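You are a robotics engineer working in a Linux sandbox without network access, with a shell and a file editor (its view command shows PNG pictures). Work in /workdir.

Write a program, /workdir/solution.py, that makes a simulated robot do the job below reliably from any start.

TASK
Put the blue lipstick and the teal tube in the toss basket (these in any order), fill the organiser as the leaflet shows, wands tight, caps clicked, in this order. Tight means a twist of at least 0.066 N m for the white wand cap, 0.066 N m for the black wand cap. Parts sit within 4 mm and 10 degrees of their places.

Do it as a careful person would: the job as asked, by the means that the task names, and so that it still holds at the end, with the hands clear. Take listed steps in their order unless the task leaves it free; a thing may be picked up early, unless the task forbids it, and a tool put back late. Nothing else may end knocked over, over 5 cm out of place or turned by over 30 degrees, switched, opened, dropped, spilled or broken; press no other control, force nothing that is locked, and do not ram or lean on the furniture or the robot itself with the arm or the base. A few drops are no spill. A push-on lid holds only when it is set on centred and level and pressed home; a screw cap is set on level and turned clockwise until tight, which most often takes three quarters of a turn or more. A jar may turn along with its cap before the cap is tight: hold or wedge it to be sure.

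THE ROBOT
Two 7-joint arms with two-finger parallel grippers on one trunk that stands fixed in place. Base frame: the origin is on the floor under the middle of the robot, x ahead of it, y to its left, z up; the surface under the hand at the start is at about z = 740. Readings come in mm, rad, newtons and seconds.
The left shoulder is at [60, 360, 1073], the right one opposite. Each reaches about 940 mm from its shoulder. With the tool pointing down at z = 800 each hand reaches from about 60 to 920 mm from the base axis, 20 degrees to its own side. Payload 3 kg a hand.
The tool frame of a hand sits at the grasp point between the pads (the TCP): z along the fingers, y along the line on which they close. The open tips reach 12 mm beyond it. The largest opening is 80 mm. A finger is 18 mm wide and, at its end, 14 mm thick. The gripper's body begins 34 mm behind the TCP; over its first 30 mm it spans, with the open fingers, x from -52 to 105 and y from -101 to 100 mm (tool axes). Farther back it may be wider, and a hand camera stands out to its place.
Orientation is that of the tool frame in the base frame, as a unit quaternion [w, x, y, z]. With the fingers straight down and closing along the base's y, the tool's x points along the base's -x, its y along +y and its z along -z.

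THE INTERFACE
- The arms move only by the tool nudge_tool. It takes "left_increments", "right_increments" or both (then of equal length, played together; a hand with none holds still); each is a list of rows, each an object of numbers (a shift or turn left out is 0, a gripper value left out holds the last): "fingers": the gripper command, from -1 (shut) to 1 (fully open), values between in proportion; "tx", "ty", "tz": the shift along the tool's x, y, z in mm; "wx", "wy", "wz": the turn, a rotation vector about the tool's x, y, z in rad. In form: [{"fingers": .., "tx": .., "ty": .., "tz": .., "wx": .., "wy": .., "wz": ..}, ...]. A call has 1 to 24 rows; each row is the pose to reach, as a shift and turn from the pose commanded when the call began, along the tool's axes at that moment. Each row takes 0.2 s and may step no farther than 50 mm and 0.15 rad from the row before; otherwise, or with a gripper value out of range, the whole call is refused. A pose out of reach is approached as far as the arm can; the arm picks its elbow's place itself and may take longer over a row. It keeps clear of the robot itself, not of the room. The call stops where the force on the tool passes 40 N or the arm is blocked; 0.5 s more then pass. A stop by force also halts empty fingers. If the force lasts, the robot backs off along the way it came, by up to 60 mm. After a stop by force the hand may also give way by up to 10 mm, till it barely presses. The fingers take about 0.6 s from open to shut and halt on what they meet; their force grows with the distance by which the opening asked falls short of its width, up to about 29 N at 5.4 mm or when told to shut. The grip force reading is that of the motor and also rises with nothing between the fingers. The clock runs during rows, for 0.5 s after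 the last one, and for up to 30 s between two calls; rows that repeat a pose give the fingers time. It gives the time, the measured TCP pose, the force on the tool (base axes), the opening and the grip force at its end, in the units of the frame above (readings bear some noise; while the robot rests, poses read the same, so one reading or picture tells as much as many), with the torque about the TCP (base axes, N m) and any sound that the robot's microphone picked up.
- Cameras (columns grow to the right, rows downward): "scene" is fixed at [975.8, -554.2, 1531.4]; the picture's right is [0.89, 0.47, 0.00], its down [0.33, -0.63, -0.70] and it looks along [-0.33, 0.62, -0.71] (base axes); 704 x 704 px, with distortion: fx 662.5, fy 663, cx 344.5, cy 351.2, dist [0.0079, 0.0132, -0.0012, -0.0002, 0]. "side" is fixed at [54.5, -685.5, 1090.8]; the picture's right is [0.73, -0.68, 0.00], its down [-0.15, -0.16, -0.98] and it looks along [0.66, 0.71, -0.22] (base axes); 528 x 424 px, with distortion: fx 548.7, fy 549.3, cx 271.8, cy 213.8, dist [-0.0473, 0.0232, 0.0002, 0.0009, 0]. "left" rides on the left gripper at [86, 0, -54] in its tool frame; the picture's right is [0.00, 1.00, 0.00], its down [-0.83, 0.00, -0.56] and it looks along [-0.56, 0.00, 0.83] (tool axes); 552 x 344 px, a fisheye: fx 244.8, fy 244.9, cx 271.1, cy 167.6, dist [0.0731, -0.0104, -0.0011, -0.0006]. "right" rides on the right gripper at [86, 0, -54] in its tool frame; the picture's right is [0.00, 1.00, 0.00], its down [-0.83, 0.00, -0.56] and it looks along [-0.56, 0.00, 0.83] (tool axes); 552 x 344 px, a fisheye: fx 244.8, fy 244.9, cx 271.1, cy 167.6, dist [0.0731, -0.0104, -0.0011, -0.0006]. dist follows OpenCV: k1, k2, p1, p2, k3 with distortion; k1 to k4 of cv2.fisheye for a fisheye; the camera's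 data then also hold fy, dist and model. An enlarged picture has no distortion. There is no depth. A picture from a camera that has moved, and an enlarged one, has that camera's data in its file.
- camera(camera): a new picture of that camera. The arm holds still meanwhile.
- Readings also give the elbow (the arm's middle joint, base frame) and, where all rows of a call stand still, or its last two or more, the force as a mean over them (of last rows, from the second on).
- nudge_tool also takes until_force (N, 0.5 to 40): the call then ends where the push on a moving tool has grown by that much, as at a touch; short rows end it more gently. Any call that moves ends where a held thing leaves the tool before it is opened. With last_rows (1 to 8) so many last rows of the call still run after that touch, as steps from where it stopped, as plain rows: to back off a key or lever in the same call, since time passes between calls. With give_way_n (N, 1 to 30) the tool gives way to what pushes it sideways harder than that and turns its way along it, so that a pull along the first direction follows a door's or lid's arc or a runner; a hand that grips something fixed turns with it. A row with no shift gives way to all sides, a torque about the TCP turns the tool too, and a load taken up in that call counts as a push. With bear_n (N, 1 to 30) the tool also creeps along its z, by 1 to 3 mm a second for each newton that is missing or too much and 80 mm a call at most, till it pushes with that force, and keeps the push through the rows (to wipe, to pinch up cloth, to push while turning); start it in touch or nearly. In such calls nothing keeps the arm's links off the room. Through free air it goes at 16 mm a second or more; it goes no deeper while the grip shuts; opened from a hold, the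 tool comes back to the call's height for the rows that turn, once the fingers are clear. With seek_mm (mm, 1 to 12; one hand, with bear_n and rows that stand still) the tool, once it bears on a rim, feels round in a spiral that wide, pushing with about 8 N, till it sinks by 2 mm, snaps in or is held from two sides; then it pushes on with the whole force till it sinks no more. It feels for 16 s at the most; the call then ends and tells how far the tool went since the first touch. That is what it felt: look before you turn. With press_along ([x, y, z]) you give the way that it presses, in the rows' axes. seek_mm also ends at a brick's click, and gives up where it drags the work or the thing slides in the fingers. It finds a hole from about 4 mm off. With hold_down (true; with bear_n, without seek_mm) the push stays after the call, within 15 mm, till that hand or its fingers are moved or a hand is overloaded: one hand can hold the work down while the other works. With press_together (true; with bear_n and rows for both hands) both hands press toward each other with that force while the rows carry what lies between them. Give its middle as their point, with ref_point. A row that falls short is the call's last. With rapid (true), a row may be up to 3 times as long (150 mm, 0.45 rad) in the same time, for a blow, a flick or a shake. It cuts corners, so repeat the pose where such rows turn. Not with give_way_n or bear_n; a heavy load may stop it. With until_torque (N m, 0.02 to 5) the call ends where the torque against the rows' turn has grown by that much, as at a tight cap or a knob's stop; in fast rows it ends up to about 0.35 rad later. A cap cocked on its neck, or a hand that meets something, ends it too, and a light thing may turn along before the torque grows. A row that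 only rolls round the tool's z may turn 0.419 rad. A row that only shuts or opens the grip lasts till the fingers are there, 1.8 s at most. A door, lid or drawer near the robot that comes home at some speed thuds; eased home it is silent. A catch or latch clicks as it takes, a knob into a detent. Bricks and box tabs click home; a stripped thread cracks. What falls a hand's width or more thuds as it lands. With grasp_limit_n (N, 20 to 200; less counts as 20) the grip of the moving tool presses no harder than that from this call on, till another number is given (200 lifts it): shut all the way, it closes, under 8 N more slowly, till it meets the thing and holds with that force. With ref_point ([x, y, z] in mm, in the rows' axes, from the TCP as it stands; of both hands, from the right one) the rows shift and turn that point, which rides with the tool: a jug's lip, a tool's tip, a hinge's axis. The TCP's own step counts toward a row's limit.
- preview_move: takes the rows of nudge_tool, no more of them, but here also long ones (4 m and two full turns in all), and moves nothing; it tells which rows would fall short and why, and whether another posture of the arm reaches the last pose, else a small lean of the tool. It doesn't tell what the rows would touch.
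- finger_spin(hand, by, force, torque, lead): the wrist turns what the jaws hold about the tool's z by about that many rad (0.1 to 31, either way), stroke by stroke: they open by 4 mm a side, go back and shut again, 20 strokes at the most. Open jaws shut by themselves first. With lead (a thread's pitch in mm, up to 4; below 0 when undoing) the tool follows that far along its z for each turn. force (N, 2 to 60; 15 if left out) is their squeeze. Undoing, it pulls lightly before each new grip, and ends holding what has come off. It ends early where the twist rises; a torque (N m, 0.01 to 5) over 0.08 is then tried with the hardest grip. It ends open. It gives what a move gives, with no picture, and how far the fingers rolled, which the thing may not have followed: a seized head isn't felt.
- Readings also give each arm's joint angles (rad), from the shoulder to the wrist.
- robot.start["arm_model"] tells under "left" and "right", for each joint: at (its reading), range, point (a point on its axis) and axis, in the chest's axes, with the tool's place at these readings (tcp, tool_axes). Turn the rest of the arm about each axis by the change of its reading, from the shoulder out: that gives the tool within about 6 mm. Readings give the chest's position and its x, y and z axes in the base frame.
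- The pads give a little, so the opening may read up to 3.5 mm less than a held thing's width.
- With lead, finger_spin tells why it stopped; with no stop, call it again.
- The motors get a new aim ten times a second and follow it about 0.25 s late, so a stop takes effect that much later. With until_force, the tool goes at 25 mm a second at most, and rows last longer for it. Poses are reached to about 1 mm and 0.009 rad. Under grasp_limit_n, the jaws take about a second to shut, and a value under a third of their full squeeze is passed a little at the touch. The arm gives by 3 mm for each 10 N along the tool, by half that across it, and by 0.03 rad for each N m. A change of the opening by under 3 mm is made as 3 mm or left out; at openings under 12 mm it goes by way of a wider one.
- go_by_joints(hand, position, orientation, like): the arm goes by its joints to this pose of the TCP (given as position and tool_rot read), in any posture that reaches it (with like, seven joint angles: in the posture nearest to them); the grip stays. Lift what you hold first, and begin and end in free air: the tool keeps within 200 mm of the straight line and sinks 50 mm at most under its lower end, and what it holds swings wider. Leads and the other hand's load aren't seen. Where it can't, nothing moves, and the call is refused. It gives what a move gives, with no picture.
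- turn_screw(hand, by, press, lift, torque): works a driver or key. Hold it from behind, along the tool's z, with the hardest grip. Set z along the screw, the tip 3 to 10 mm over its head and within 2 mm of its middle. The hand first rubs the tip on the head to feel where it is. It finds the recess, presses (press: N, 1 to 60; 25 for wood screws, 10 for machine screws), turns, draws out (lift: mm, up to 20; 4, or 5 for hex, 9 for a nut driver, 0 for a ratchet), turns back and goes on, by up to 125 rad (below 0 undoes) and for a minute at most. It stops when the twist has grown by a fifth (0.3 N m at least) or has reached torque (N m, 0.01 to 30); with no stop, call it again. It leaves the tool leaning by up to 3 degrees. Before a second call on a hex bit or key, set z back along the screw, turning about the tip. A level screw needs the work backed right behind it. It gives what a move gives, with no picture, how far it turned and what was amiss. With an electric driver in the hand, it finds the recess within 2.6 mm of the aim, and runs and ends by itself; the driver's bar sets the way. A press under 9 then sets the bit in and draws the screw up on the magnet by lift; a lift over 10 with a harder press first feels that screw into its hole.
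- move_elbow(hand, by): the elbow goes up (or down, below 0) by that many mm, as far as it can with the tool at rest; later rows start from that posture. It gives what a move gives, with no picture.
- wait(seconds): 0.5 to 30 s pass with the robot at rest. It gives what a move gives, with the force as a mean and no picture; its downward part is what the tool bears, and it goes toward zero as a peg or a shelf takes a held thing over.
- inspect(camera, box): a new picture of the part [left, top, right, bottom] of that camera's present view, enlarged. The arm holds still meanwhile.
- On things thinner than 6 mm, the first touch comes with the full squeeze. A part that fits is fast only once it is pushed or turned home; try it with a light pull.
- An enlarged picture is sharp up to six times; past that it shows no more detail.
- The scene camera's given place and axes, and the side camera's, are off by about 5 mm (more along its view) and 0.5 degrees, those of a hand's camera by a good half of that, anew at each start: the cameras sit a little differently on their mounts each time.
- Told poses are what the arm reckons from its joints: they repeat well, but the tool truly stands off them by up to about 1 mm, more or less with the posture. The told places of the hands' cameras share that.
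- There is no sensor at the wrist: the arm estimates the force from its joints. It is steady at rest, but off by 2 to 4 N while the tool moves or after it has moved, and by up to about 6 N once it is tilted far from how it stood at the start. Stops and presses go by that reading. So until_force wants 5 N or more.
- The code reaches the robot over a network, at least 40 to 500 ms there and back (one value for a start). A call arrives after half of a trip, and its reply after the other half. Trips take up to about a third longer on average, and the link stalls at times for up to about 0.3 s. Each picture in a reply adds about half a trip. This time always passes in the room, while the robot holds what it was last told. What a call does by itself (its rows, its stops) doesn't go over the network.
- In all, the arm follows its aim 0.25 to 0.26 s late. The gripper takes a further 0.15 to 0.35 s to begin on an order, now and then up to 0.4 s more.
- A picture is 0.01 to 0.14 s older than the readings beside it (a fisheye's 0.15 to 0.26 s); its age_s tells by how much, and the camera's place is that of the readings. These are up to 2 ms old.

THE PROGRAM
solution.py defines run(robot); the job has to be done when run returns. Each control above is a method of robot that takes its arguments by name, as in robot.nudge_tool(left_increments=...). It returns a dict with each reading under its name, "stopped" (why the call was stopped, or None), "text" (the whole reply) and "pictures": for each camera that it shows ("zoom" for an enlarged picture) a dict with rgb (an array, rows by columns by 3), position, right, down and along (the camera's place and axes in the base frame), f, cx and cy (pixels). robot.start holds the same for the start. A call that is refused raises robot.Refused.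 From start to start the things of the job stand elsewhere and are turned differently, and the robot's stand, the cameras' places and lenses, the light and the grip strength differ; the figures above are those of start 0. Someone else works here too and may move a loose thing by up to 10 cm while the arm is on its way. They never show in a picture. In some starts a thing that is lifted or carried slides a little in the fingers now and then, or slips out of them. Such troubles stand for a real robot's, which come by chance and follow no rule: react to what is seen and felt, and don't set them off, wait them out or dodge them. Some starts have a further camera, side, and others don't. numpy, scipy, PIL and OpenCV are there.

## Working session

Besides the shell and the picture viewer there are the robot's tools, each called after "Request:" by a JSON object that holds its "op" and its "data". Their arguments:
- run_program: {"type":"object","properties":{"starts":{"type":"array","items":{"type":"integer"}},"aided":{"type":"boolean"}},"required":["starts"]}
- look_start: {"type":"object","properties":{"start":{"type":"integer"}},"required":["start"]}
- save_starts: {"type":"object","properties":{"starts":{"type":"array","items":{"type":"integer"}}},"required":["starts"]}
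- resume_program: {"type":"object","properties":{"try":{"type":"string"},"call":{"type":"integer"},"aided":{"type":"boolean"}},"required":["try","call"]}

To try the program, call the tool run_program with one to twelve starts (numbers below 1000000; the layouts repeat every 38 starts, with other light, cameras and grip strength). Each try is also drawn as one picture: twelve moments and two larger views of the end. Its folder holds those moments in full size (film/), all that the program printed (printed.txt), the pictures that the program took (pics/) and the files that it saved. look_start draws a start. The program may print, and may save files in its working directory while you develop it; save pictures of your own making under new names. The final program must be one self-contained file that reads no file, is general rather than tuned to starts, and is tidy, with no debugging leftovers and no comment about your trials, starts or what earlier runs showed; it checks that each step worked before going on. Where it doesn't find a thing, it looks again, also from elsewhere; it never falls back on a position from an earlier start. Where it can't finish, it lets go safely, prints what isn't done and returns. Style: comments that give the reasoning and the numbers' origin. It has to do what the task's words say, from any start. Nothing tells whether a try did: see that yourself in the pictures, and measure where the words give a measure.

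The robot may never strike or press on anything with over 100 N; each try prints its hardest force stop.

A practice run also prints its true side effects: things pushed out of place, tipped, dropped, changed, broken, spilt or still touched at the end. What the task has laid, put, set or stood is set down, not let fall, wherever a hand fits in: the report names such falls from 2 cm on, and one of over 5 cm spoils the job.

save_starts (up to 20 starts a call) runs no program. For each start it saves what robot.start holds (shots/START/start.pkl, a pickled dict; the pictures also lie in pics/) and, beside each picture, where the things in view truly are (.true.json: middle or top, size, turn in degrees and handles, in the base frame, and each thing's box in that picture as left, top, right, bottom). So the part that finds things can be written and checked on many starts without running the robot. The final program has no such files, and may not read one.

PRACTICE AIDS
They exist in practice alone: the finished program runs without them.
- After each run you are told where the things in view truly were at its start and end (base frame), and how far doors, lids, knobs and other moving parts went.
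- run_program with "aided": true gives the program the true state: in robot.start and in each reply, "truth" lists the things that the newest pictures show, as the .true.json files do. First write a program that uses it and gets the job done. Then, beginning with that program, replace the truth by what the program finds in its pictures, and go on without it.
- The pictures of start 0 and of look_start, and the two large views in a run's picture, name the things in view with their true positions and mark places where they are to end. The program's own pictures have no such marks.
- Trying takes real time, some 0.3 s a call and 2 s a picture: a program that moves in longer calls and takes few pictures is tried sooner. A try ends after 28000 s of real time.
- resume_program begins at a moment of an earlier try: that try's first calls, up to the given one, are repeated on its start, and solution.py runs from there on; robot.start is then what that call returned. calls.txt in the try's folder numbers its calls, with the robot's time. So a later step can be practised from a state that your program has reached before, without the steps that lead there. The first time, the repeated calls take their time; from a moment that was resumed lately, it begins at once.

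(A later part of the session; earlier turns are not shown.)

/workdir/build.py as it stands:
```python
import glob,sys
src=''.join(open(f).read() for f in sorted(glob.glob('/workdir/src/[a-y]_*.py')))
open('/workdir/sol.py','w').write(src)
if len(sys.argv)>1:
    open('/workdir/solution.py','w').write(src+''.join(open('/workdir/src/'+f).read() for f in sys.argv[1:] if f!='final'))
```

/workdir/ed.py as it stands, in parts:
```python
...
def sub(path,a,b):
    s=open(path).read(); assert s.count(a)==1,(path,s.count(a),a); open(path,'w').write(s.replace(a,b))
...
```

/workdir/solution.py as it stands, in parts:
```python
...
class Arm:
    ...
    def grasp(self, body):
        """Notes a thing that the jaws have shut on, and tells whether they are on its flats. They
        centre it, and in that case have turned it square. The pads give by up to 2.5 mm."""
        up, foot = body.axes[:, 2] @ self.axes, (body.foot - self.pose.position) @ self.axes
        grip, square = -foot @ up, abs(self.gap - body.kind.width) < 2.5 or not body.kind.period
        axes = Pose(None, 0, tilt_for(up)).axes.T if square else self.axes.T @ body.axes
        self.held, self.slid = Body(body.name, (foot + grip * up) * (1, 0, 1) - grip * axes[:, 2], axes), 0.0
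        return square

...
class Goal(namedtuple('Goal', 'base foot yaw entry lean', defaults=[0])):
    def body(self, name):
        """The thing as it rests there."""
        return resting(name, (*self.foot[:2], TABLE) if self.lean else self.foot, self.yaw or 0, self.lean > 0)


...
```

```bash
cd /workdir && for d in 025_start35:20.7 027_start85:20.5 031_start114:21.3 023_start36:21.5 022_start34:23.2; do echo == $d; grep -v "^      #" runs/${d%:*}/log.txt | grep -B5 -A9 "gripped .* ${d#*:}" | cut -c1-170; done; sed -n '/    def resting_place/,/    def [a-z_]*(self/p' solution.py; sed -n '/    def route/,/    def [a-z_]*(self/p' solution.py
```

```text
== 025_start35:20.7
  FELL teal tube {'name': 'teal tube', 'centre': [573.0, -126.0, 783.0], 'size': [27.0, 19.0, 82.0], 'yaw': -15.0, 'tilt': 0, 'foot_top_z': [742.0, 824.0]} organiser-loca
  unwind #223 right [-0.679, -0.77, 0.204, 2.854, 0.164, 1.052, -0.616] []
    #234 examine pink lip cream q 0.79 shift [ 0.3  0.2 -0. ] err [-0.4 -0.4 -0. ] dyaw 2 ttilt 0 like 0.80
  grip pink lip cream right [ 840.6 -130.4  793. ] yaw 153 tilt -20 cost 3.4
    #239 examine pink lip cream q 0.67 shift [0.8 0.2 0. ] err [ 0.4 -0.2 -0. ] dyaw 3 ttilt 0 like 0.08
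  gripped True 20.7
  put to organiser [604.9  -4.2 750. ]
    #247 examine_load pink lip cream q 0.67 shift [-0.2 -0.2 -0.3] err [-0.7 -0.8  0. ] dyaw -13 ttilt 1 like 0.68
    #247 examine organiser q 0.90 shift [-0.5  0.4 -0. ] err [-0.5 -0.7 -0. ] dyaw -0 ttilt 0 
   ~~ #250 slid pink lip cream [ 2.   0.3 -0.3] tilt 0 expected 1 foot z 779 held 9s
    #251 examine_load pink lip cream q 0.73 shift [ 0.3 -0.   0.2] err [ 0.3 -1.2  0.1] dyaw -12 ttilt 0 like 0.66
    #251 examine organiser q 0.88 shift [ 0.3  0.2 -0. ] err [-0.2 -0.5 -0. ] dyaw -0 ttilt 0 
   ~~ #256 slid pink lip cream [-2.7 -0.  -1. ] tilt 4 expected 0 foot z 768 held 16s
  lower (0, 0) above 2.2 tip off [0.3 0.6] yaw 96 tilt -20 err [0.4 1.8 1.2] dyaw -0 ttilt 4
   !! #260 moved pink lip cream [605.  -5. 784.] -> [604.  -3. 783.] tilt 0 yaw 6.0
== 027_start85:20.5
    #221 examine orange lip cream q 0.80 shift [ 0.5 -0.3  0. ] err [ 0.8 -0.7  0. ] dyaw 1 ttilt 0
== #221 t=424 purple lip cream
    #225 examine purple lip cream q 0.84 shift [-0.1  0.9  0. ] err [ 0.5  1.  -0. ] dyaw 2 ttilt 0
  grip purple lip cream right [ 768.5 -109.   793. ] yaw -13 tilt -10 cost 4.3
    #229 examine purple lip cream q 0.79 shift [-0.5 -0.1 -0. ] err [ 0.   0.9 -0. ] dyaw 3 ttilt 0
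  gripped True 20.5
  put to None [430.   0. 740.] 
  lower (0, 0) above 0.1 tip off [0.1 0.2] yaw 97 tilt -10 err [0.2 0.1 0.1] dyaw 12 ttilt 0
    #240 examine purple lip cream q 0.79 shift [0.9 0.1 0. ] err [1.  0.3 0. ] dyaw 3 ttilt 0
    #244 examine purple lip cream q 0.72 shift [-0.3 -1.7  0. ] err [ 0.7 -1.4  0. ] dyaw -0 ttilt 0
  grip purple lip cream right [430.7  -1.4 793. ] yaw -5 tilt 30 cost 1.2
    #249 examine purple lip cream q 0.80 shift [0.8 1.9 0. ] err [1.5 0.5 0. ] dyaw 0 ttilt 0
  gripped True 18.4
  put to organiser [713.3  43.4 750. ] 
    #257 examine_load purple lip cream q 0.69 shift [ 0.8 -0.1  0.1] err [0.4 1.4 0.9] dyaw -0 ttilt 0
== 031_start114:21.3
  basket area blue lipstick 232
== #219 t=456 pink lip cream
    #222 examine pink lip cream q 0.78 shift [ 0.1  0.1 -0. ] err [-0.7 -0.3 -0. ] dyaw -2 ttilt 0
  grip pink lip cream right [812.3 -51.3 793. ] yaw 225 tilt -20 cost 3.4
    #227 examine pink lip cream q 0.74 shift [0.1 0.9 0. ] err [-0.6  0.6 -0. ] dyaw 1 ttilt 0
  gripped True 21.3
  put to organiser [670.  106.1 750. ] lean 0
    #235 examine_load pink lip cream q 0.53 shift [0.1 0.6 0.4] err [0.9 0.2 0.8] dyaw -16 ttilt 1
    #235 examine organiser q 0.94 shift [-0.8  0.2  0. ] err [-0.2  0.5  0. ] dyaw -0 ttilt 0
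    #238 examine_load pink lip cream q 0.59 shift [0.2 1.4 0.5] err [0.4 1.  0.1] dyaw -15 ttilt 0
    #238 examine organiser q 0.91 shift [-0.2  0.2  0. ] err [-0.4  0.8  0. ] dyaw -0 ttilt 0
  lower (0, 0) above 20.7 tip off [0.4 0.2] yaw 174 tilt -20 err [0.5 1.2 0.7] dyaw -15 ttilt 1
  lower (0.9, 0) above 20.6 tip off [-0.2  0.4] yaw 174 tilt -20 err [0.8 1.3 0.6] dyaw -14 ttilt 1
   ~~ #253 slid pink lip cream [-2.7 -0.2 -1.5] tilt 2 expected 2 foot z 752 held 25s
  lower (-0.9, 0) above 2.0 tip off [-0.   0.7] yaw 174 tilt -19 err [-2.   1.2  2. ] dyaw 2 ttilt 2
== 023_start36:21.5
    #200 examine orange lip cream q 0.83 shift [-0.1  0.1 -0. ] err [-0.6  0.6 -0. ] dyaw 0 ttilt 0 like 0.05
== #200 t=363 purple lip cream
    #203 examine purple lip cream q 0.82 shift [0.5 0.9 0. ] err [ 1.3  1.8 -0. ] dyaw 0 ttilt 0 like 0.15
  grip purple lip cream right [ 780.3 -107.2  793. ] yaw 32 tilt 0 cost 5.8
    #207 examine purple lip cream q 0.80 shift [-0.8 -0.4 -0. ] err [ 0.5  1.4 -0. ] dyaw 0 ttilt 0 like 0.13
  gripped False 21.5
  put to None [370. 130. 740.]
  lower (0, 0) above 0.1 tip off [0.5 1.1] yaw 99 tilt -0 err [-0.7  1.2  0.1] dyaw -1 ttilt 1
    #219 examine purple lip cream q 0.79 shift [ 0.4 -1.3 -0. ] err [-0.1 -0.1 -0. ] dyaw 3 ttilt 0 like 0.19
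    #223 examine purple lip cream q 0.82 shift [ 0.3 -0.3  0. ] err [ 0.2 -0.5 -0. ] dyaw -1 ttilt 0 like 0.47
  grip purple lip cream right [371.2 129.5 793. ] yaw 171 tilt 30 cost 1.1
    #230 examine purple lip cream q 0.79 shift [-0.3 -0.2  0. ] err [-0.1 -0.7  0. ] dyaw 1 ttilt 0 like 0.72
  gripped True 18.5
  put to organiser [719.6 -46.1 750. ]
    #238 examine_load purple lip cream q 0.68 shift [ 0.  -0.2 -0. ] err [-0.5  1.1  0.4] dyaw 1 ttilt 0 like 0.25
== 022_start34:23.2
    #206 examine orange lip cream q 0.76 shift [0.3 1.5 0. ] err [ 0.7  0.1 -0. ] dyaw 0 ttilt 0 like 0.14
== #206 t=380 purple lip cream
    #209 examine purple lip cream q 0.79 shift [ 0.6  1.1 -0. ] err [ 1.3 -0.7 -0. ] dyaw 2 ttilt 0 like 0.85
  grip purple lip cream right [880.3 -86.7 793. ] yaw -0 tilt 25 cost 7.9
    #213 examine purple lip cream q 0.82 shift [-0.1 -0.2 -0. ] err [ 1.2 -0.8 -0. ] dyaw 1 ttilt 0 like 0.53
  gripped False 23.2
  put to None [390. -50. 740.]
  lower (0, 0) above 0.1 tip off [0.3 0.6] yaw 93 tilt 25 err [-0.7  1.6  0.1] dyaw -1 ttilt 0
    #224 examine purple lip cream q 0.80 shift [ 0.9 -1.5 -0. ] err [ 0.2  0.  -0. ] dyaw 3 ttilt 0 like 0.44
    #227 examine purple lip cream q 0.71 shift [ 0.2 -0.7  0. ] err [ 0.4 -0.6 -0. ] dyaw 1 ttilt 0 like 0.28
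  grip purple lip cream left [391.4 -51.6 797. ] yaw -117 tilt 0 cost 1.8
    #233 examine purple lip cream q 0.76 shift [-2.1  0.6  0. ] err [-1.7 -0.   0. ] dyaw -0 ttilt 0 like 0.78
  gripped True 18.0
  put to organiser [736.7  23.7 750. ]
    #241 examine_load purple lip cream q 0.68 shift [ 0.   0.3 -0.1] err [-0.3 -0.6 -0.1] dyaw -0 ttilt 1 like 0.58
    def resting_place(self, name):
        return self.holes[name] if name in WANDS else self.free_spot(name)

    def way(self, arm, goal):
    def route(self, name):
        """The next leg for a thing, as (goal, grip) with the cost of all legs. It goes by way of a
        resting place where one grip doesn't suit both ends, or one arm doesn't reach both. A thing
        that lies where it can't be righted is first laid elsewhere, with its head towards the robot."""
        body = self.things[name]
        goal = self.goal(name, BASES[name], body.lying and name == 'teal tube')  # too flat to be righted
        legs = [(goal, self.best_grip(body, goal))]
        if legs[0][1].cost > 3 and self.bases.get(name) != 'stand':
            rest = self.free_spot(name, 180) if goal.lean else self.resting_place(name)
            onward = 1 + self.best_grip(rest.body(name), goal).cost
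            first = self.best_grip(body, rest)
            legs.append((rest, first._replace(cost=first.cost + onward)))
            if body.lying and first.cost > 9 and not goal.lean:
                turned, first = self.aside(name)
                legs.append((turned, first._replace(cost=first.cost + 5 + onward)))  # righting costs about 5
        return min(legs, key=lambda leg: leg[1].cost)

    def aside(self, name):
```

```bash
cd /workdir && sed -n '/    def best_grip/,/    def route/p' solution.py; cat ed.py; sed -n '/^def fit_held/,/^def fit_resting/p' solution.py; sed -n '/^def opening/,/^def depths/p' solution.py
```

```text
    def best_grip(self, body, goal):
        """The pick that costs least together with the placing it leads to."""
        ways = [(cost, held) for cost, held in self.ways_to_hold(body, goal)
                if abs(abs(tilt_for(held.axes[:, 2])) - body.lean) < MAX_TILT]
        best, limit = NO_PLAN, 45 if goal.lean or not (goal.base or body.lying) else 25
        for (cost, held), arm in itertools.product(sorted(ways, key=lambda way: way[0]), self.arms):
            if cost < best.cost:
                cost += self.best_place(arm, held, goal).cost
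            if cost < best.cost:
                pick = self.best_pick(arm, body, held, limit)
                best = cheapest([best, pick._replace(cost=pick.cost + cost)])
        return best

    def route(self, name):
A,B,C,D,E,F=['/workdir/src/'+n for n in ('a_things.py','b_see.py','c_find.py','d_arm.py','e_plan.py','f_job.py')]; ZD='/workdir/src/z_dev.py'
def sub(path,a,b):
    s=open(path).read(); assert s.count(a)==1,(path,s.count(a),a); open(path,'w').write(s.replace(a,b))
def between(path,a,b,new):
    s=open(path).read(); i=s.index(a); j=s.index(b,i) if b else len(s); open(path,'w').write(s[:i]+new+s[j:])
def fit_held(view, load, others, pivot):
    """The grip tells a held thing's place better than a picture does along the camera's sight.
    What it can't tell is how far the thing has slid along itself since, nor its lean of a degree
    or so towards one finger, so these are searched for; what is known already gets a head start.
    A bottle can slide 20 mm and still hang by its neck."""
    freedom = Freedom(load.axes[:, [0, 2, 1]], pivot, (0.15, 0.5, 0.3, 0.3, 0.3, 0.3))

    def best(known, guesses):
        fits = [refine_edges([view], body, others, freedom, (0.8, 0.5)) for body in (known, *guesses)]
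        return max(fits, key=lambda fit: fit.quality + 0.07 * (fit is fits[0]))

    slid = best(load, [load.moved(-slide * load.axes[:, 2]) for slide in range(-8, 23) if abs(slide) > 1]).body
    return best(slid, [slid.moved(rotation=turn(slid.axes[:, 0], lean), pivot=pivot) for lean in (-1, 1)])


def fit_resting(views, body, others, reach, spin=4, head_start=0):
def opening(body, pose):
    """The gap that clears by 5 mm a side what of the thing passes between the fingers; by 3 mm
    a lying one, which a graze can't topple."""
    local = (body.skin - pose.position) @ turn(Z, pose.yaw)
    return 2 * abs(local[abs(local[:, 0]) < 16, 1]).max() + (6 if body.lying else 10)


def fouls(held):
    """Whether the held thing would reach into the hand's body."""
    points, boxes = held.skin[:, None], hand_boxes(0)[6:]
    return ((points > boxes[:, 0] - 3) & (points < boxes[:, 1] + 3)).all(2).any()


def depths(pose, boxes):
```

```bash
cd /workdir && sed -n '/    def best_pick/,/    def best_grip/p' solution.py; sed -n '/    def best_stroke/,/    def [a-z_]*(self, [a-z]*)/p' solution.py | head -50; sed -n '/    def free_spot/,/    def resting_place/p' solution.py
```

```text
    def best_pick(self, arm, body, held, limit):
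        """The jaws close level, best straight across the thing and on its flats, but up to `limit`
        degrees askew. The tube is round enough to be taken from any side."""
        points, plans = self.nearby(body.foot, body.name), []
        grip, up = -held.foot @ held.axes[:, 2] * Z, body.axes[:, 2]
        for yaw in body.yaw + np.arange(-360, 361, 4.5 if limit > 40 else 9):
            ahead, across, _ = turn(Z, yaw).T
            pose = Pose(body.point(grip), yaw, wrap(tilt_for(held.axes[:, 2]) - bearing((up[2], up @ ahead))))
            skew, roll = math.degrees(math.asin(min(abs(up @ across), 1))), bearing(across @ body.axes)
            if not body.lying:
                skew += {0: 0, 90: abs(wrap(roll, 90)), 180: min(abs(wrap(roll, 180)), 25)}[body.kind.period]
            if skew < limit + 0.1 and abs(pose.tilt) < MAX_TILT:
                pose = pose.shifted(-pose.axes @ held.point(grip))
                cost = self.cost(arm, pose, opening(body, pose), points, body.point(0.6 * body.height * Z))
                plans.append(Plan(cost + min(1.5 * (skew / 15) ** 2, 1 + skew / 30), arm, pose))
        return cheapest(plans)

    def best_place(self, arm, held, goal, slack=0):
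        """A thing never sits in the hand quite as planned, so the final choice gets some `slack`."""
        points, watched = self.nearby(goal.foot, held.name), np.r_[goal.foot[:2], goal.entry + 12]
        if goal.yaw is None:  # the steps include those square to the rows, between which the hand just fits
            yaws = self.things['organiser'].yaw % 10 + np.arange(-270, 270, 10)
        else:
            yaws = goal.yaw + np.arange(-360, 361, 90)
        poses = [holding(held, goal.foot, yaw, goal.lean) for yaw in yaws]
        if goal.lean:
            poses = [pose for pose in poses if abs(wrap(bearing(pose.axes @ held.axes[:, 2]) - goal.yaw)) < 45]
        gap = held.kind.width + RELEASE
        return cheapest(Plan(self.cost(arm, pose, gap, points, watched, slack), arm, pose) for pose in poses)

    @staticmethod
    def ways_to_hold(body, goal):
        """As (cost, the thing in tool axes). A lying thing is righted by swinging the hand from one
        side of the vertical to the other; `ahead` keeps the fingertips off the table then. Such a
        grip is at the pads' corner, so the thing is better stood up and taken anew than fitted."""
        if body.lying and goal.base in (None, 'basket'):  # anywhere along its firm, thick parts
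            grips = [z for z in np.arange(5, body.height, 9) if body.kind.part_at(z).foot[0] > 7]
            for grip, side, tilt in itertools.product(grips, (1, -1) if goal.lean else (0,), range(-50, 51, 10)):
                held = in_hand(body.name, grip, 90 * side + tilt, side * (4.5 + abs(tilt) / 13))
                if not fouls(held):
                    yield ((grip - np.mean(grips)) / 30) ** 2 + 2 * (not goal.lean), held
        for rank, grip in enumerate(() if goal.lean else body.kind.grips):
            cost = 0.3 * rank ** 2 + 3 * (body.lying and goal.base in ('organiser', *CELLS))
            if body.lying:
                yield from ((cost, in_hand(body.name, grip, tilt, 8)) for tilt in (43, 40, 50))
            for ahead, tilt in itertools.product((0, 7), TILTS):
                if tilt >= -20 or goal.base in (None, 'basket'):  # else it hides its own foot and the hole
                    yield cost + ahead / 7, in_hand(body.name, grip, tilt, ahead * tilt / 45)
        if body.name in WANDS.values() and not body.lying and not goal.base:
            for tilt in range(0, 41, 2):  # by the neck, with the pads' lowest corner just over the shoulder
                yield 2.5, in_hand(body.name, 58.7 + 12 * math.cos(math.radians(tilt))
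                                   + 9 * math.sin(math.radians(tilt)), tilt)

    def best_grip(self, body, goal):
    def best_stroke(self, cap, last):
        """Where to begin a clockwise sweep about a wand's axis, and its angle: half a turn if the
        hand is clear and in reach all the way, else a quarter. 10 degrees are kept to turn back.
        The jaws are open only at its ends, where they should not face a neighbour, since those
        stand a mm off. The arm that came `last` is preferred."""
        points, best = self.nearby(cap.foot, cap.name, WANDS[cap.name]), (NO_PLAN, 0)
        for sweep, tilt, arm, yaw in itertools.product((180, 90), (0, 10, 20, 30, 40), self.arms,
                                                       cap.yaw + np.arange(-360, 361, 90)):
            held, cost = in_hand(cap.name, SCREW_GRIP, tilt), 0
            extra = 180 / sweep + (arm is not last) / 2 + abs(wrap(yaw - self.things['organiser'].yaw, 180)) / 90
            for t in range(-10, sweep + 1, 10):
                if cost < best[0].cost:
                    pose = holding(held, cap.foot, yaw - t)
                    gap = cap.kind.width + {0: REGRIP, sweep: RELEASE}.get(t, 0)
                    cost = max(cost, self.cost(arm, pose, gap, points, pose.position + 50 * Z) + extra)
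            if cost < best[0].cost:
                best = Plan(cost, arm, holding(held, cap.foot, yaw)), sweep
        return best

    def best_hook(self):
        """How to drag the empty organiser towards the robot, as (plan, gap, shift). A finger dips
        8 mm into each of two cells, near the line of the pull so that it doesn't turn. A finger of
        18 mm fits a cell of 21 at up to 10 degrees of tilt."""
        organiser, best = self.things['organiser'], (NO_PLAN, 0, None)
        points = self.nearby(organiser.foot, 'organiser')
        cells = [organiser.point((*cell, organiser.height - 4)) for cell in CELLS.values()]
        pairs = [(a, b) for a, b in itertools.combinations(cells, 2) if np.linalg.norm(b - a) < 50]
        for aside in (0, -30, 30):
            way = turn(Z, aside) @ -X
            if (organiser.moved(PULL * way).distance(points) < np.minimum(organiser.distance(points), 8)).any():
                continue
            for (a, b), arm, tilt, t in itertools.product(pairs, self.arms, (0, 5, 10), range(-270, 271, 180)):
                pose = Pose((a + b) / 2, bearing(b - a) + t, tilt)
                pose, gap = pose.shifted(-8 * pose.axes[:, 2]), np.linalg.norm(b - a) - 14
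                cost = abs(aside) / 15 + tilt / 10 + abs(np.cross(way, pose.position - organiser.foot)[2]) / 30
                if cost < best[0].cost:
                    cost += max(self.cost(arm, pose.shifted(s * PULL * way), gap, points, pose.position)
                                for s in (0, 0.5, 1))
                if cost < best[0].cost:
                    best = Plan(cost, arm, pose), gap, PULL * way
        return best

    def best_push(self, name):
    def free_spot(self, name, yaw=None):
        """A goal on the open table, within easy reach of both arms: to stand, or to lie at that yaw."""
        points = np.vstack([self.obstacles(name)[::4], self.clutter])
        spots = self.clear[::3]
        room = cKDTree(points[:, :2]).query(spots[:, :2])[0]
        room = np.minimum(room, 40 + spots[:, 0] - spots[:, 0].min(initial=AREA[1]))  # nothing should roll off the edge
        reach = np.max([np.linalg.norm((spots - arm.shoulder)[:, :2], axis=1) for arm in self.arms], 0)
        if not len(spots) or room.max() < 45:
            raise Trouble('there is no free spot on the table')
        spot = spots[np.argmax(np.minimum(room, 120) - 0.3 * reach)]
        if yaw is None:
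            return Goal(None, spot, None, TABLE)
        return Goal(None, spot + turn(Z, yaw) @ (-KINDS[name].parts[-1].z1 / 2, 0, GIRTH), yaw, TABLE, 90)

    def resting_place(self, name):
```

```bash
cd /workdir && cp -r src src_v4 && cat > p19.py <<'EOF'
from ed import *
sub(D,'''centre it, and in that case have turned it square. The pads give by up to 2.5 mm."""''',
'''centre it, and in that case have turned it square. The pads give by up to 2.5 mm. A square
        thing can jam askew in them, and at 7 degrees it reads 0.6 mm over its width."""''')
sub(D,'''        grip, square = -foot @ up, abs(self.gap - body.kind.width) < 2.5 or not body.kind.period
''','''        grip, over = -foot @ up, 0.6 if body.kind.period == 90 else 2.5
        square = -2.5 < self.gap - body.kind.width < over or not body.kind.period
''')
EOF
python p19.py && python build.py z_dev.py && grep -n "def grasp" -A12 solution.py
```

```text
1170:    def grasp(self, body):
1171-        """Notes a thing that the jaws have shut on, and tells whether they are on its flats. They
1172-        centre it, and in that case have turned it square. The pads give by up to 2.5 mm. A square
1173-        thing can jam askew in them, and at 7 degrees it reads 0.6 mm over its width."""
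1174-        up, foot = body.axes[:, 2] @ self.axes, (body.foot - self.pose.position) @ self.axes
1175-        grip, over = -foot @ up, 0.6 if body.kind.period == 90 else 2.5
1176-        square = -2.5 < self.gap - body.kind.width < over or not body.kind.period
1177-        axes = Pose(None, 0, tilt_for(up)).axes.T if square else self.axes.T @ body.axes
1178-        self.held, self.slid = Body(body.name, (foot + grip * up) * (1, 0, 1) - grip * axes[:, 2], axes), 0.0
1179-        return square
1180-
1181-    def hold(self, body):
1182-        self.slid = max(0.0, self.slid + (self.load().foot - body.foot) @ body.axes[:, 2])
```

Request:
{"op": "run_program", "data": {"starts": [214,217,225,226,227], "aided": true}}

```text
start 214: the program ran to its end; ended at 1644 s after 871 calls; force stops 0; side effects: none; picture: runs/042_start214/film.png
truly, at the start (base frame, mm): blue lipstick middle [694.0, 103.0, 770.0], turned -2.0 degrees; toss basket top [659.0, -176.0, 742.0], turned 98.0 degrees; teal tube middle [809.0, 238.0, 781.0], turned -61.0 degrees; marble organiser middle [662.0, -31.0, 755.0], turned -174.0 degrees; gold satin lipstick middle [563.0, 254.0, 774.0], turned 164.0 degrees; black satin lipstick middle [843.0, -40.0, 774.0], turned -172.0 degrees; red satin lipstick middle [815.0, 85.0, 774.0], turned 128.0 degrees; green satin lipstick middle [866.0, 111.0, 778.0], turned 42.0 degrees; pink lip cream middle [560.0, -163.0, 773.0], turned -155.0 degrees; orange lip cream middle [737.0, -126.0, 789.0], turned -72.0 degrees; purple lip cream middle [665.0, 149.0, 773.0], turned -151.0 degrees; brown lip cream middle [835.0, -87.0, 789.0], turned -88.0 degrees; gold lipstick cap middle [563.0, 140.0, 762.0], turned 122.0 degrees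; black lipstick cap middle [639.0, 375.0, 762.0], turned -29.0 degrees; red lipstick cap middle [694.0, 254.0, 762.0], turned 84.0 degrees; white wand cap middle [813.0, -179.0, 795.0], turned -95.0 degrees
truly, at the end (base frame, mm): blue lipstick middle [654.0, -152.0, 772.0], turned 16.0 degrees; toss basket top [659.0, -176.0, 742.0], turned 98.0 degrees; teal tube middle [661.0, -201.0, 783.0], turned 6.0 degrees; marble organiser middle [662.0, -31.0, 755.0], turned -174.0 degrees; gold satin lipstick middle [720.0, -5.0, 784.0], turned 176.0 degrees; black satin lipstick middle [679.0, -8.0, 784.0], turned 95.0 degrees; red satin lipstick middle [640.0, -13.0, 784.0], turned 56.0 degrees; green satin lipstick middle [601.0, -17.0, 788.0], turned -15.0 degrees; pink lip cream middle [726.0, -50.0, 783.0], turned -85.0 degrees; orange lip cream middle [684.0, -54.0, 799.0], turned 6.0 degrees; purple lip cream middle [646.0, -58.0, 783.0], turned 6.0 degrees; brown lip cream middle [605.0, -62.0, 799.0], turned 6.0 degrees; gold lipstick cap middle [720.0, -5.0, 804.0], turned 159.0 degrees; black lipstick cap middle [679.0, -8.0, 804.0], turned -50.0 degrees; red lipstick cap middle [640.0, -13.0, 804.0], turned 14.0 degrees; white wand cap middle [726.0, -50.0, 805.0], turned 5.0 degrees
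Looking again: the black wand cap slipped out of the fingers.
All is in its place.
done 15/15 calls 871 real 1527 cpu 181

start 217: the program ran to its end; ended at 1373 s after 829 calls; force stops 0; side effects: none; picture: runs/042_start217/film.png
truly, at the start (base frame, mm): blue lipstick middle [570.0, 231.0, 770.0], turned -90.0 degrees; toss basket top [608.0, -265.0, 742.0], turned -90.0 degrees; teal tube middle [613.0, 387.0, 781.0], turned -68.0 degrees; marble organiser middle [598.0, 49.0, 755.0], turned -86.0 degrees; gold satin lipstick middle [672.0, 229.0, 774.0], turned -15.0 degrees; black satin lipstick middle [684.0, 155.0, 774.0], turned 126.0 degrees; red satin lipstick middle [473.0, 307.0, 774.0], turned 171.0 degrees; green satin lipstick middle [763.0, -2.0, 778.0], turned -45.0 degrees; pink lip cream middle [785.0, -195.0, 773.0], turned 32.0 degrees; orange lip cream middle [563.0, -111.0, 789.0], turned -108.0 degrees; purple lip cream middle [694.0, 74.0, 773.0], turned 148.0 degrees; brown lip cream middle [511.0, -82.0, 789.0], turned -99.0 degrees; gold lipstick cap middle [544.0, 270.0, 762.0], turned 102.0 degrees; black lipstick cap middle [428.0, 417.0, 762.0], turned 51.0 degrees; red lipstick cap middle [464.0, 219.0, 762.0], turned -175.0 degrees; white wand cap middle [732.0, -64.0, 795.0], turned -71.0 degrees
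truly, at the end (base frame, mm): blue lipstick middle [608.0, -242.0, 772.0], turned -167.0 degrees; toss basket top [608.0, -265.0, 742.0], turned -90.0 degrees; teal tube middle [607.0, -289.0, 783.0], turned -137.0 degrees; marble organiser middle [598.0, 49.0, 755.0], turned -86.0 degrees; gold satin lipstick middle [574.0, 107.0, 784.0], turned -94.0 degrees; black satin lipstick middle [576.0, 67.0, 784.0], turned -42.0 degrees; red satin lipstick middle [579.0, 29.0, 784.0], turned -56.0 degrees; green satin lipstick middle [583.0, -12.0, 788.0], turned -78.0 degrees; pink lip cream middle [621.0, 110.0, 783.0], turned 3.0 degrees; orange lip cream middle [622.0, 71.0, 799.0], turned -176.0 degrees; purple lip cream middle [626.0, 31.0, 783.0], turned 93.0 degrees; brown lip cream middle [629.0, -9.0, 799.0], turned -87.0 degrees; gold lipstick cap middle [574.0, 107.0, 804.0], turned -156.0 degrees; black lipstick cap middle [576.0, 67.0, 804.0], turned 90.0 degrees; red lipstick cap middle [579.0, 29.0, 804.0], turned -158.0 degrees; white wand cap middle [621.0, 110.0, 805.0], turned 91.0 degrees
All is in its place.
done 15/15 calls 829 real 1331 cpu 156

start 225: the program ran to its end; ended at 1554 s after 897 calls; force stops 0; side effects: none; picture: runs/042_start225/film.png
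truly, at the start (base frame, mm): blue lipstick middle [569.0, 245.0, 770.0], turned 164.0 degrees; toss basket top [560.0, -147.0, 742.0], turned -115.0 degrees; teal tube middle [841.0, 278.0, 781.0], turned -75.0 degrees; marble organiser middle [625.0, 59.0, 755.0], turned 96.0 degrees; gold satin lipstick middle [800.0, 214.0, 774.0], turned 82.0 degrees; black satin lipstick middle [482.0, 37.0, 774.0], turned 64.0 degrees; red satin lipstick middle [787.0, 108.0, 774.0], turned -127.0 degrees; green satin lipstick middle [708.0, 262.0, 778.0], turned -111.0 degrees; pink lip cream middle [841.0, -130.0, 773.0], turned 79.0 degrees; orange lip cream middle [672.0, -95.0, 789.0], turned -87.0 degrees; purple lip cream middle [512.0, 143.0, 773.0], turned 32.0 degrees; brown lip cream middle [742.0, -33.0, 789.0], turned -115.0 degrees; gold lipstick cap middle [684.0, 406.0, 762.0], turned -73.0 degrees; black lipstick cap middle [815.0, -3.0, 762.0], turned 35.0 degrees; red lipstick cap middle [518.0, 290.0, 762.0], turned 44.0 degrees; white wand cap middle [755.0, -100.0, 795.0], turned -78.0 degrees
truly, at the end (base frame, mm): blue lipstick middle [569.0, -128.0, 772.0], turned 167.0 degrees; toss basket top [560.0, -147.0, 742.0], turned -115.0 degrees; teal tube middle [550.0, -170.0, 783.0], turned 14.0 degrees; marble organiser middle [625.0, 59.0, 755.0], turned 96.0 degrees; gold satin lipstick middle [650.0, 1.0, 784.0], turned -150.0 degrees; black satin lipstick middle [647.0, 40.0, 784.0], turned -165.0 degrees; red satin lipstick middle [642.0, 81.0, 784.0], turned 144.0 degrees; green satin lipstick middle [640.0, 120.0, 788.0], turned 165.0 degrees; pink lip cream middle [605.0, -4.0, 783.0], turned 5.0 degrees; orange lip cream middle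 [601.0, 37.0, 799.0], turned 5.0 degrees; purple lip cream middle [598.0, 76.0, 783.0], turned 95.0 degrees; brown lip cream middle [593.0, 116.0, 799.0], turned -85.0 degrees; gold lipstick cap middle [650.0, 1.0, 804.0], turned -33.0 degrees; black lipstick cap middle [647.0, 40.0, 804.0], turned 152.0 degrees; red lipstick cap middle [642.0, 81.0, 804.0], turned 55.0 degrees; white wand cap middle [605.0, -4.0, 805.0], turned 96.0 degrees
Looking again: the red lipstick slipped out of the fingers.
All is in its place.
done 15/15 calls 897 real 1454 cpu 189

start 226: the program ran to its end; ended at 1760 s after 841 calls; force stops 0; side effects: none; picture: runs/042_start226/film.png
truly, at the start (base frame, mm): blue lipstick middle [553.0, 101.0, 770.0], turned -96.0 degrees; toss basket top [654.0, -323.0, 742.0], turned 170.0 degrees; teal tube middle [719.0, 159.0, 781.0], turned -95.0 degrees; marble organiser middle [694.0, -26.0, 755.0], turned -91.0 degrees; gold satin lipstick middle [651.0, 98.0, 774.0], turned -85.0 degrees; black satin lipstick middle [645.0, 254.0, 774.0], turned 87.0 degrees; red satin lipstick middle [628.0, -160.0, 774.0], turned 171.0 degrees; green satin lipstick middle [773.0, -148.0, 778.0], turned -155.0 degrees; pink lip cream middle [531.0, -112.0, 773.0], turned 16.0 degrees; orange lip cream middle [602.0, -209.0, 789.0], turned -60.0 degrees; purple lip cream middle [779.0, -109.0, 773.0], turned -76.0 degrees; brown lip cream middle [702.0, -163.0, 789.0], turned -82.0 degrees; gold lipstick cap middle [729.0, 249.0, 762.0], turned 122.0 degrees; black lipstick cap middle [580.0, 1.0, 762.0], turned 115.0 degrees; red lipstick cap middle [781.0, 46.0, 762.0], turned -77.0 degrees; white wand cap middle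 [768.0, -193.0, 795.0], turned -90.0 degrees
truly, at the end (base frame, mm): blue lipstick middle [632.0, -317.0, 772.0], turned -1.0 degrees; toss basket top [654.0, -323.0, 742.0], turned 170.0 degrees; teal tube middle [679.0, -325.0, 783.0], turned -116.0 degrees; marble organiser middle [694.0, -26.0, 755.0], turned -91.0 degrees; gold satin lipstick middle [674.0, 34.0, 784.0], turned -86.0 degrees; black satin lipstick middle [674.0, -7.0, 784.0], turned -36.0 degrees; red satin lipstick middle [674.0, -46.0, 784.0], turned -161.0 degrees; green satin lipstick middle [672.0, -86.0, 788.0], turned -147.0 degrees; pink lip cream middle [721.0, 33.0, 783.0], turned -1.0 degrees; orange lip cream middle [720.0, -8.0, 799.0], turned 0.0 degrees; purple lip cream middle [719.0, -47.0, 783.0], turned -91.0 degrees; brown lip cream middle [718.0, -87.0, 799.0], turned 0.0 degrees; gold lipstick cap middle [674.0, 34.0, 804.0], turned -166.0 degrees; black lipstick cap middle [674.0, -7.0, 804.0], turned 143.0 degrees; red lipstick cap middle [674.0, -46.0, 804.0], turned 93.0 degrees; white wand cap middle [721.0, 33.0, 805.0], turned 89.0 degrees
All is in its place.
done 15/15 calls 841 real 1587 cpu 214

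start 227: the program ran to its end; ended at 1678 s after 893 calls; force stops 0; side effects: none; picture: runs/042_start227/film.png
truly, at the start (base frame, mm): blue lipstick middle [724.0, 88.0, 770.0], turned 2.0 degrees; toss basket top [567.0, -281.0, 742.0], turned 173.0 degrees; teal tube middle [665.0, 192.0, 781.0], turned -99.0 degrees; marble organiser middle [595.0, 57.0, 755.0], turned -90.0 degrees; gold satin lipstick middle [655.0, 359.0, 774.0], turned 72.0 degrees; black satin lipstick middle [481.0, 59.0, 774.0], turned -155.0 degrees; red satin lipstick middle [477.0, 134.0, 774.0], turned 95.0 degrees; green satin lipstick middle [758.0, 24.0, 778.0], turned 82.0 degrees; pink lip cream middle [490.0, -117.0, 773.0], turned -66.0 degrees; orange lip cream middle [605.0, -134.0, 789.0], turned -66.0 degrees; purple lip cream middle [434.0, 108.0, 773.0], turned 125.0 degrees; brown lip cream middle [662.0, -116.0, 789.0], turned -92.0 degrees; gold lipstick cap middle [687.0, 42.0, 762.0], turned 164.0 degrees; black lipstick cap middle [700.0, 360.0, 762.0], turned -51.0 degrees; red lipstick cap middle [694.0, 303.0, 762.0], turned 125.0 degrees; white wand cap middle [714.0, -55.0, 795.0], turned -77.0 degrees
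truly, at the end (base frame, mm): blue lipstick middle [543.0, -279.0, 772.0], turned -39.0 degrees; toss basket top [567.0, -281.0, 742.0], turned 173.0 degrees; teal tube middle [590.0, -285.0, 783.0], turned -60.0 degrees; marble organiser middle [595.0, 57.0, 755.0], turned -90.0 degrees; gold satin lipstick middle [575.0, 117.0, 784.0], turned -80.0 degrees; black satin lipstick middle [574.0, 77.0, 784.0], turned -84.0 degrees; red satin lipstick middle [403.0, 274.0, 774.0], turned 131.0 degrees; green satin lipstick middle [758.0, 24.0, 778.0], turned 82.0 degrees; pink lip cream middle [621.0, 117.0, 783.0], turned -92.0 degrees; orange lip cream middle [621.0, 77.0, 799.0], turned 0.0 degrees; purple lip cream middle [622.0, 37.0, 783.0], turned 180.0 degrees; brown lip cream middle [623.0, -3.0, 799.0], turned -1.0 degrees; gold lipstick cap middle [687.0, 42.0, 762.0], turned 164.0 degrees; black lipstick cap middle [700.0, 360.0, 762.0], turned -51.0 degrees; red lipstick cap middle [694.0, 303.0, 762.0], turned 125.0 degrees; white wand cap middle [621.0, 117.0, 805.0], turned 89.0 degrees
Looking again: the brown lip cream slipped out of the fingers.
Looking again: the black lipstick slipped out of the fingers.
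Looking again: the left arm does not get out of the way.
Looking again: the left arm does not get out of the way.
Looking again: the left arm does not get out of the way.
Looking again: the left arm does not get out of the way.
Not done: red lipstick, green lipstick, gold cap, black cap, red cap.
done 10/15 calls 883 real 1426 cpu 181
```

```bash
cd /workdir && grep -n "^==" runs/042_start227/log.txt; awk '/^== .* red lipstick/{f=1} f' runs/042_start227/log.txt | cut -c1-230 | head -120
```

```text
36:== #71 t=123 teal tube
59:== #94 t=207 blue lipstick
84:== #119 t=264 pink lip cream
116:== #151 t=318 orange lip cream
148:== #183 t=370 purple lip cream
181:== #215 t=432 brown lip cream
233:== #292 t=604 brown lip cream
264:== #322 t=663 white wand cap
425:== #483 t=930 black wand cap
584:== #647 t=1201 gold lipstick
618:== #680 t=1261 black lipstick
673:== #768 t=1442 black lipstick
727:== #824 t=1570 red lipstick
== #824 t=1570 red lipstick
      #825 r 24 rows   [360.6, -431.0, 1009.8] y22 F [0.4, 0.4, -0.4] M -0.06 gap 19.8 J -0.2 -0.0 -0.1 -0.6 e1370 
      #826 r 6 rows   [330.2, -500.0, 1030.3] y0 F [2.0, 1.0, -0.4] M -0.11 gap 19.8 J -0.4 -0.1 -0.1 -0.4 e1358 
      #827 l 15 rows   [475.0, 133.7, 889.4] y-60 F [-2.4, -1.4, -1.3] M 0.19 gap 79.4 J 0.1 0.4 -0.1 -0.5 e1379 
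    #829 examine red lipstick q 0.86 shift [0.9 0.3 0. ] err [-0.7 -0.2  0. ] dyaw -0 ttilt 0
  grip red lipstick left [476.3 133.8 793. ] yaw -90 tilt 35 cost 1.8
      #830 l 3 rows  f=-0.26 [475.0, 133.8, 889.5] y-60 F [-2.6, -1.3, -1.0] M 0.2 gap 29.4 J 0.1 0.4 -0.1 -0.5 e1379 
      #831 l 12 rows   [476.3, 134.4, 832.7] y-90 F [2.0, -3.2, 3.0] M 0.08 gap 29.4 J -0.4 0.8 1.1 -2.3 e1348 
    #833 examine red lipstick q 0.85 shift [-0.2 -0.5  0. ] err [-0.9 -0.6  0. ] dyaw 0 ttilt 0
      #834 l 1 rows   [475.7, 133.1, 831.7] y-90 F [2.3, -1.2, 2.5] M 0.0 gap 29.4 J -0.4 0.8 1.1 -2.3 e1347 
      #835 l 8 rows {'until_force': 8}  [476.8, 134.2, 792.3] y-90 F [0.9, -3.6, 3.5] M 0.14 gap 29.4 J -0.4 0.8 1.1 -2.4 e1317 
      #836 l 3 rows {'grasp_limit_n': 200} f=-1.00 [476.8, 134.0, 792.4] y-90 F [1.0, -3.4, 3.6] M 0.14 gap 13.9 J -0.4 0.8 1.1 -2.4 e1317 
  gripped True 13.9
      #838 l 3 rows   [476.2, 133.7, 812.6] y-90 F [0.6, -1.8, 2.4] M 0.19 gap 13.9 J -0.4 0.8 1.1 -2.3 e1332 
  put to organiser [575.7  36.4 750. ] lean 0
      #839 l 22 rows   [498.7, 17.7, 917.2] y13 F [-0.3, -1.2, 1.3] M 0.51 gap 13.9 J 1.5 -0.7 2.9 -1.8 e1280 ['left hand out of reach, approached as far as the arm can: row 19 (row ']
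  TROUBLE #840 the left arm fell short of a pose
      #841 l 17 rows   [408.4, 272.9, 974.8] y6 F [1.0, -1.1, 1.2] M 0.37 gap 13.9 J 0.6 -0.2 2.9 -2.4 e1395 ['left hand out of reach, approached as far as the arm can: row 9 (row 9']
  TROUBLE #842 the left arm fell short of a pose
      #843 l 6 rows   [408.5, 273.0, 976.9] y7 F [-1.1, -0.7, -1.7] M 0.29 gap 13.9 J 0.6 -0.2 2.8 -2.4 e1396 ['left hand out of reach, approached as far as the arm can: row 1 (row 1']
  TROUBLE #843 the left arm does not get out of the way
      #845 l 1 rows   [408.5, 272.9, 977.9] y7 F [-2.0, -2.0, -0.7] M 0.27 gap 14.1 J 0.6 -0.2 2.8 -2.4 e1396 
  put to None [440. -10. 740.] lean 0
      #846 l 23 rows   [458.1, 130.7, 935.3] y-80 F [1.2, -2.5, 3.3] M 0.08 gap 14.1 J 2.3 -1.7 2.5 -3.6 e1299 ['left hand out of reach, approached as far as the arm can: row 15 (row ']
  TROUBLE #847 the left arm fell short of a pose
      #848 l 17 rows   [412.1, 264.5, 968.5] y-51 F [0.6, -0.1, -0.6] M 0.16 gap 14.1 J 1.6 -1.3 2.9 -3.5 e1376 ['left hand out of reach, approached as far as the arm can: row 7 (row 7']
  TROUBLE #850 the left arm fell short of a pose
      #851 l 7 rows   [412.3, 264.1, 970.6] y-51 F [0.5, -1.4, 2.2] M 0.34 gap 14.1 J 1.6 -1.3 2.9 -3.5 e1376 ['left hand out of reach, approached as far as the arm can: row 1 (row 1']
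  TROUBLE #851 the left arm does not get out of the way
      #853 l 1 rows   [412.1, 263.9, 971.1] y-51 F [0.1, -2.8, 1.1] M 0.47 gap 14.1 J 1.6 -1.3 2.9 -3.5 e1376 
  put to None [440. -10. 740.] lean 0
      #854 l 15 rows   [429.2, 213.8, 956.3] y-68 F [0.4, -1.9, 0.6] M 0.29 gap 14.1 J 2.0 -1.5 2.7 -3.7 e1350 ['left hand out of reach, approached as far as the arm can: row 5 (row 5']
  TROUBLE #855 the left arm fell short of a pose
      #856 l 15 rows   [415.4, 251.4, 964.6] y-59 F [-0.2, -0.5, 1.5] M 0.1 gap 14.1 J 1.7 -1.4 2.8 -3.6 e1368 ['left hand out of reach, approached as far as the arm can: row 4 (row 4']
  TROUBLE #857 the left arm fell short of a pose
      #858 l 7 rows   [415.2, 251.0, 967.1] y-59 F [0.1, -1.9, 1.1] M 0.1 gap 14.1 J 1.7 -1.4 2.8 -3.6 e1368 ['left hand out of reach, approached as far as the arm can: row 1 (row 1']
  TROUBLE #858 the left arm does not get out of the way
      #860 l 1 rows   [415.4, 251.2, 967.6] y-59 F [1.8, -2.6, 0.2] M 0.2 gap 14.1 J 1.7 -1.4 2.8 -3.6 e1368 
  put to None [440. -10. 740.] lean 0
      #861 l 14 rows   [421.6, 229.3, 960.0] y-65 F [1.3, -0.2, 1.9] M 0.28 gap 14.1 J 1.9 -1.5 2.8 -3.7 e1356 ['left hand out of reach, approached as far as the arm can: row 4 (row 4']
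  TROUBLE #862 the left arm fell short of a pose
      #863 l 15 rows   [412.7, 255.9, 965.4] y-59 F [-0.1, -1.3, 4.5] M 0.24 gap 14.1 J 1.7 -1.4 2.8 -3.6 e1368 ['left hand out of reach, approached as far as the arm can: row 4 (row 4']
  TROUBLE #864 the left arm fell short of a pose
      #865 l 7 rows   [412.7, 255.7, 968.5] y-59 F [0.4, -1.1, 0.8] M 0.28 gap 14.1 J 1.7 -1.4 2.8 -3.6 e1368 ['left hand out of reach, approached as far as the arm can: row 1 (row 1']
  TROUBLE #865 the left arm does not get out of the way
      #867 l 1 rows   [412.0, 255.4, 968.7] y-58 F [-0.6, -0.2, -0.2] M 0.24 gap 14.1 J 1.7 -1.3 2.8 -3.6 e1369 
  put to None [440. -10. 740.] lean 0
      #868 l 14 rows   [415.7, 244.6, 963.9] y-62 F [0.5, -1.7, 2.5] M 0.16 gap 14.1 J 1.8 -1.4 2.8 -3.7 e1362 ['left hand out of reach, approached as far as the arm can: row 3 (row 3']
  TROUBLE #870 the left arm fell short of a pose
      #871 l 14 rows   [408.1, 262.9, 968.3] y-57 F [1.8, -2.2, 2.0] M 0.2 gap 14.1 J 1.6 -1.3 2.8 -3.7 e1371 ['left hand out of reach, approached as far as the arm can: row 3 (row 3']
  TROUBLE #873 the left arm fell short of a pose
      #874 l 7 rows   [408.1, 263.1, 969.9] y-57 F [0.4, -1.9, 1.5] M 0.28 gap 14.1 J 1.6 -1.3 2.8 -3.7 e1371 ['left hand out of reach, approached as far as the arm can: row 1 (row 1']
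  TROUBLE #874 the left arm does not get out of the way
      #875 l 19 rows {'until_force': 6}  [409.2, 262.6, 793.0] y-57 F [0.4, -2.0, 3.2] M 0.39 gap 14.1 J 2.6 -2.3 2.3 -3.0 e1343 ['stopped in row 19 (left hand): the force on the tool changed by as muc']
      #877 l 3 rows  f=-0.40 [409.0, 262.5, 793.0] y-57 F [0.2, -2.6, 2.1] M 0.4 gap 24.1 J 2.6 -2.3 2.3 -3.0 e1343 
   !! #877 moved red satin lipstick [407. 266. 775.] -> [403. 274. 774.] tilt 0 yaw 131.0
      #878 l 15 rows   [408.7, 263.3, 939.7] y-57 F [-0.2, -0.6, 2.1] M 0.22 gap 24.1 J 1.8 -1.4 2.4 -3.2 e1345 
      #879 l 14 rows   [390.8, 317.7, 959.0] y-44 F [-1.4, -0.1, 0.9] M 0.3 gap 24.1 J 1.3 -1.2 2.9 -3.6 e1381 ['left hand out of reach, approached as far as the arm can: row 5 (row 5']
  TROUBLE #880 the left arm fell short of a pose
      #881 l 8 rows   [390.7, 317.4, 960.9] y-44 F [0.0, -1.3, 1.7] M 0.2 gap 24.1 J 1.3 -1.2 2.9 -3.6 e1382 ['left hand out of reach, approached as far as the arm can: row 1 (row 1']
  unwind #882 left [-0.504, -0.756, 0.024, 2.855, 0.023, 1.045, -0.496] []
      #883 l 1 rows   [330.3, 500.5, 1030.6] y0 F [-0.2, -2.6, 0.5] M 0.17 gap 24.1 J -0.5 0.0 0.0 -0.5 e1359 
END done 10 883 1677.8
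FINAL [('blue lipstick', [543.0, -279.0, 772.0], -39.0, 0), ('toss basket', None, 173.0, None), ('teal tube', [590.0, -285.0, 783.0], -60.0, 0), ('marble organiser', [595.0, 57.0, 755.0], -90.0, 0), ('gold satin lipstick', [575.0,
```

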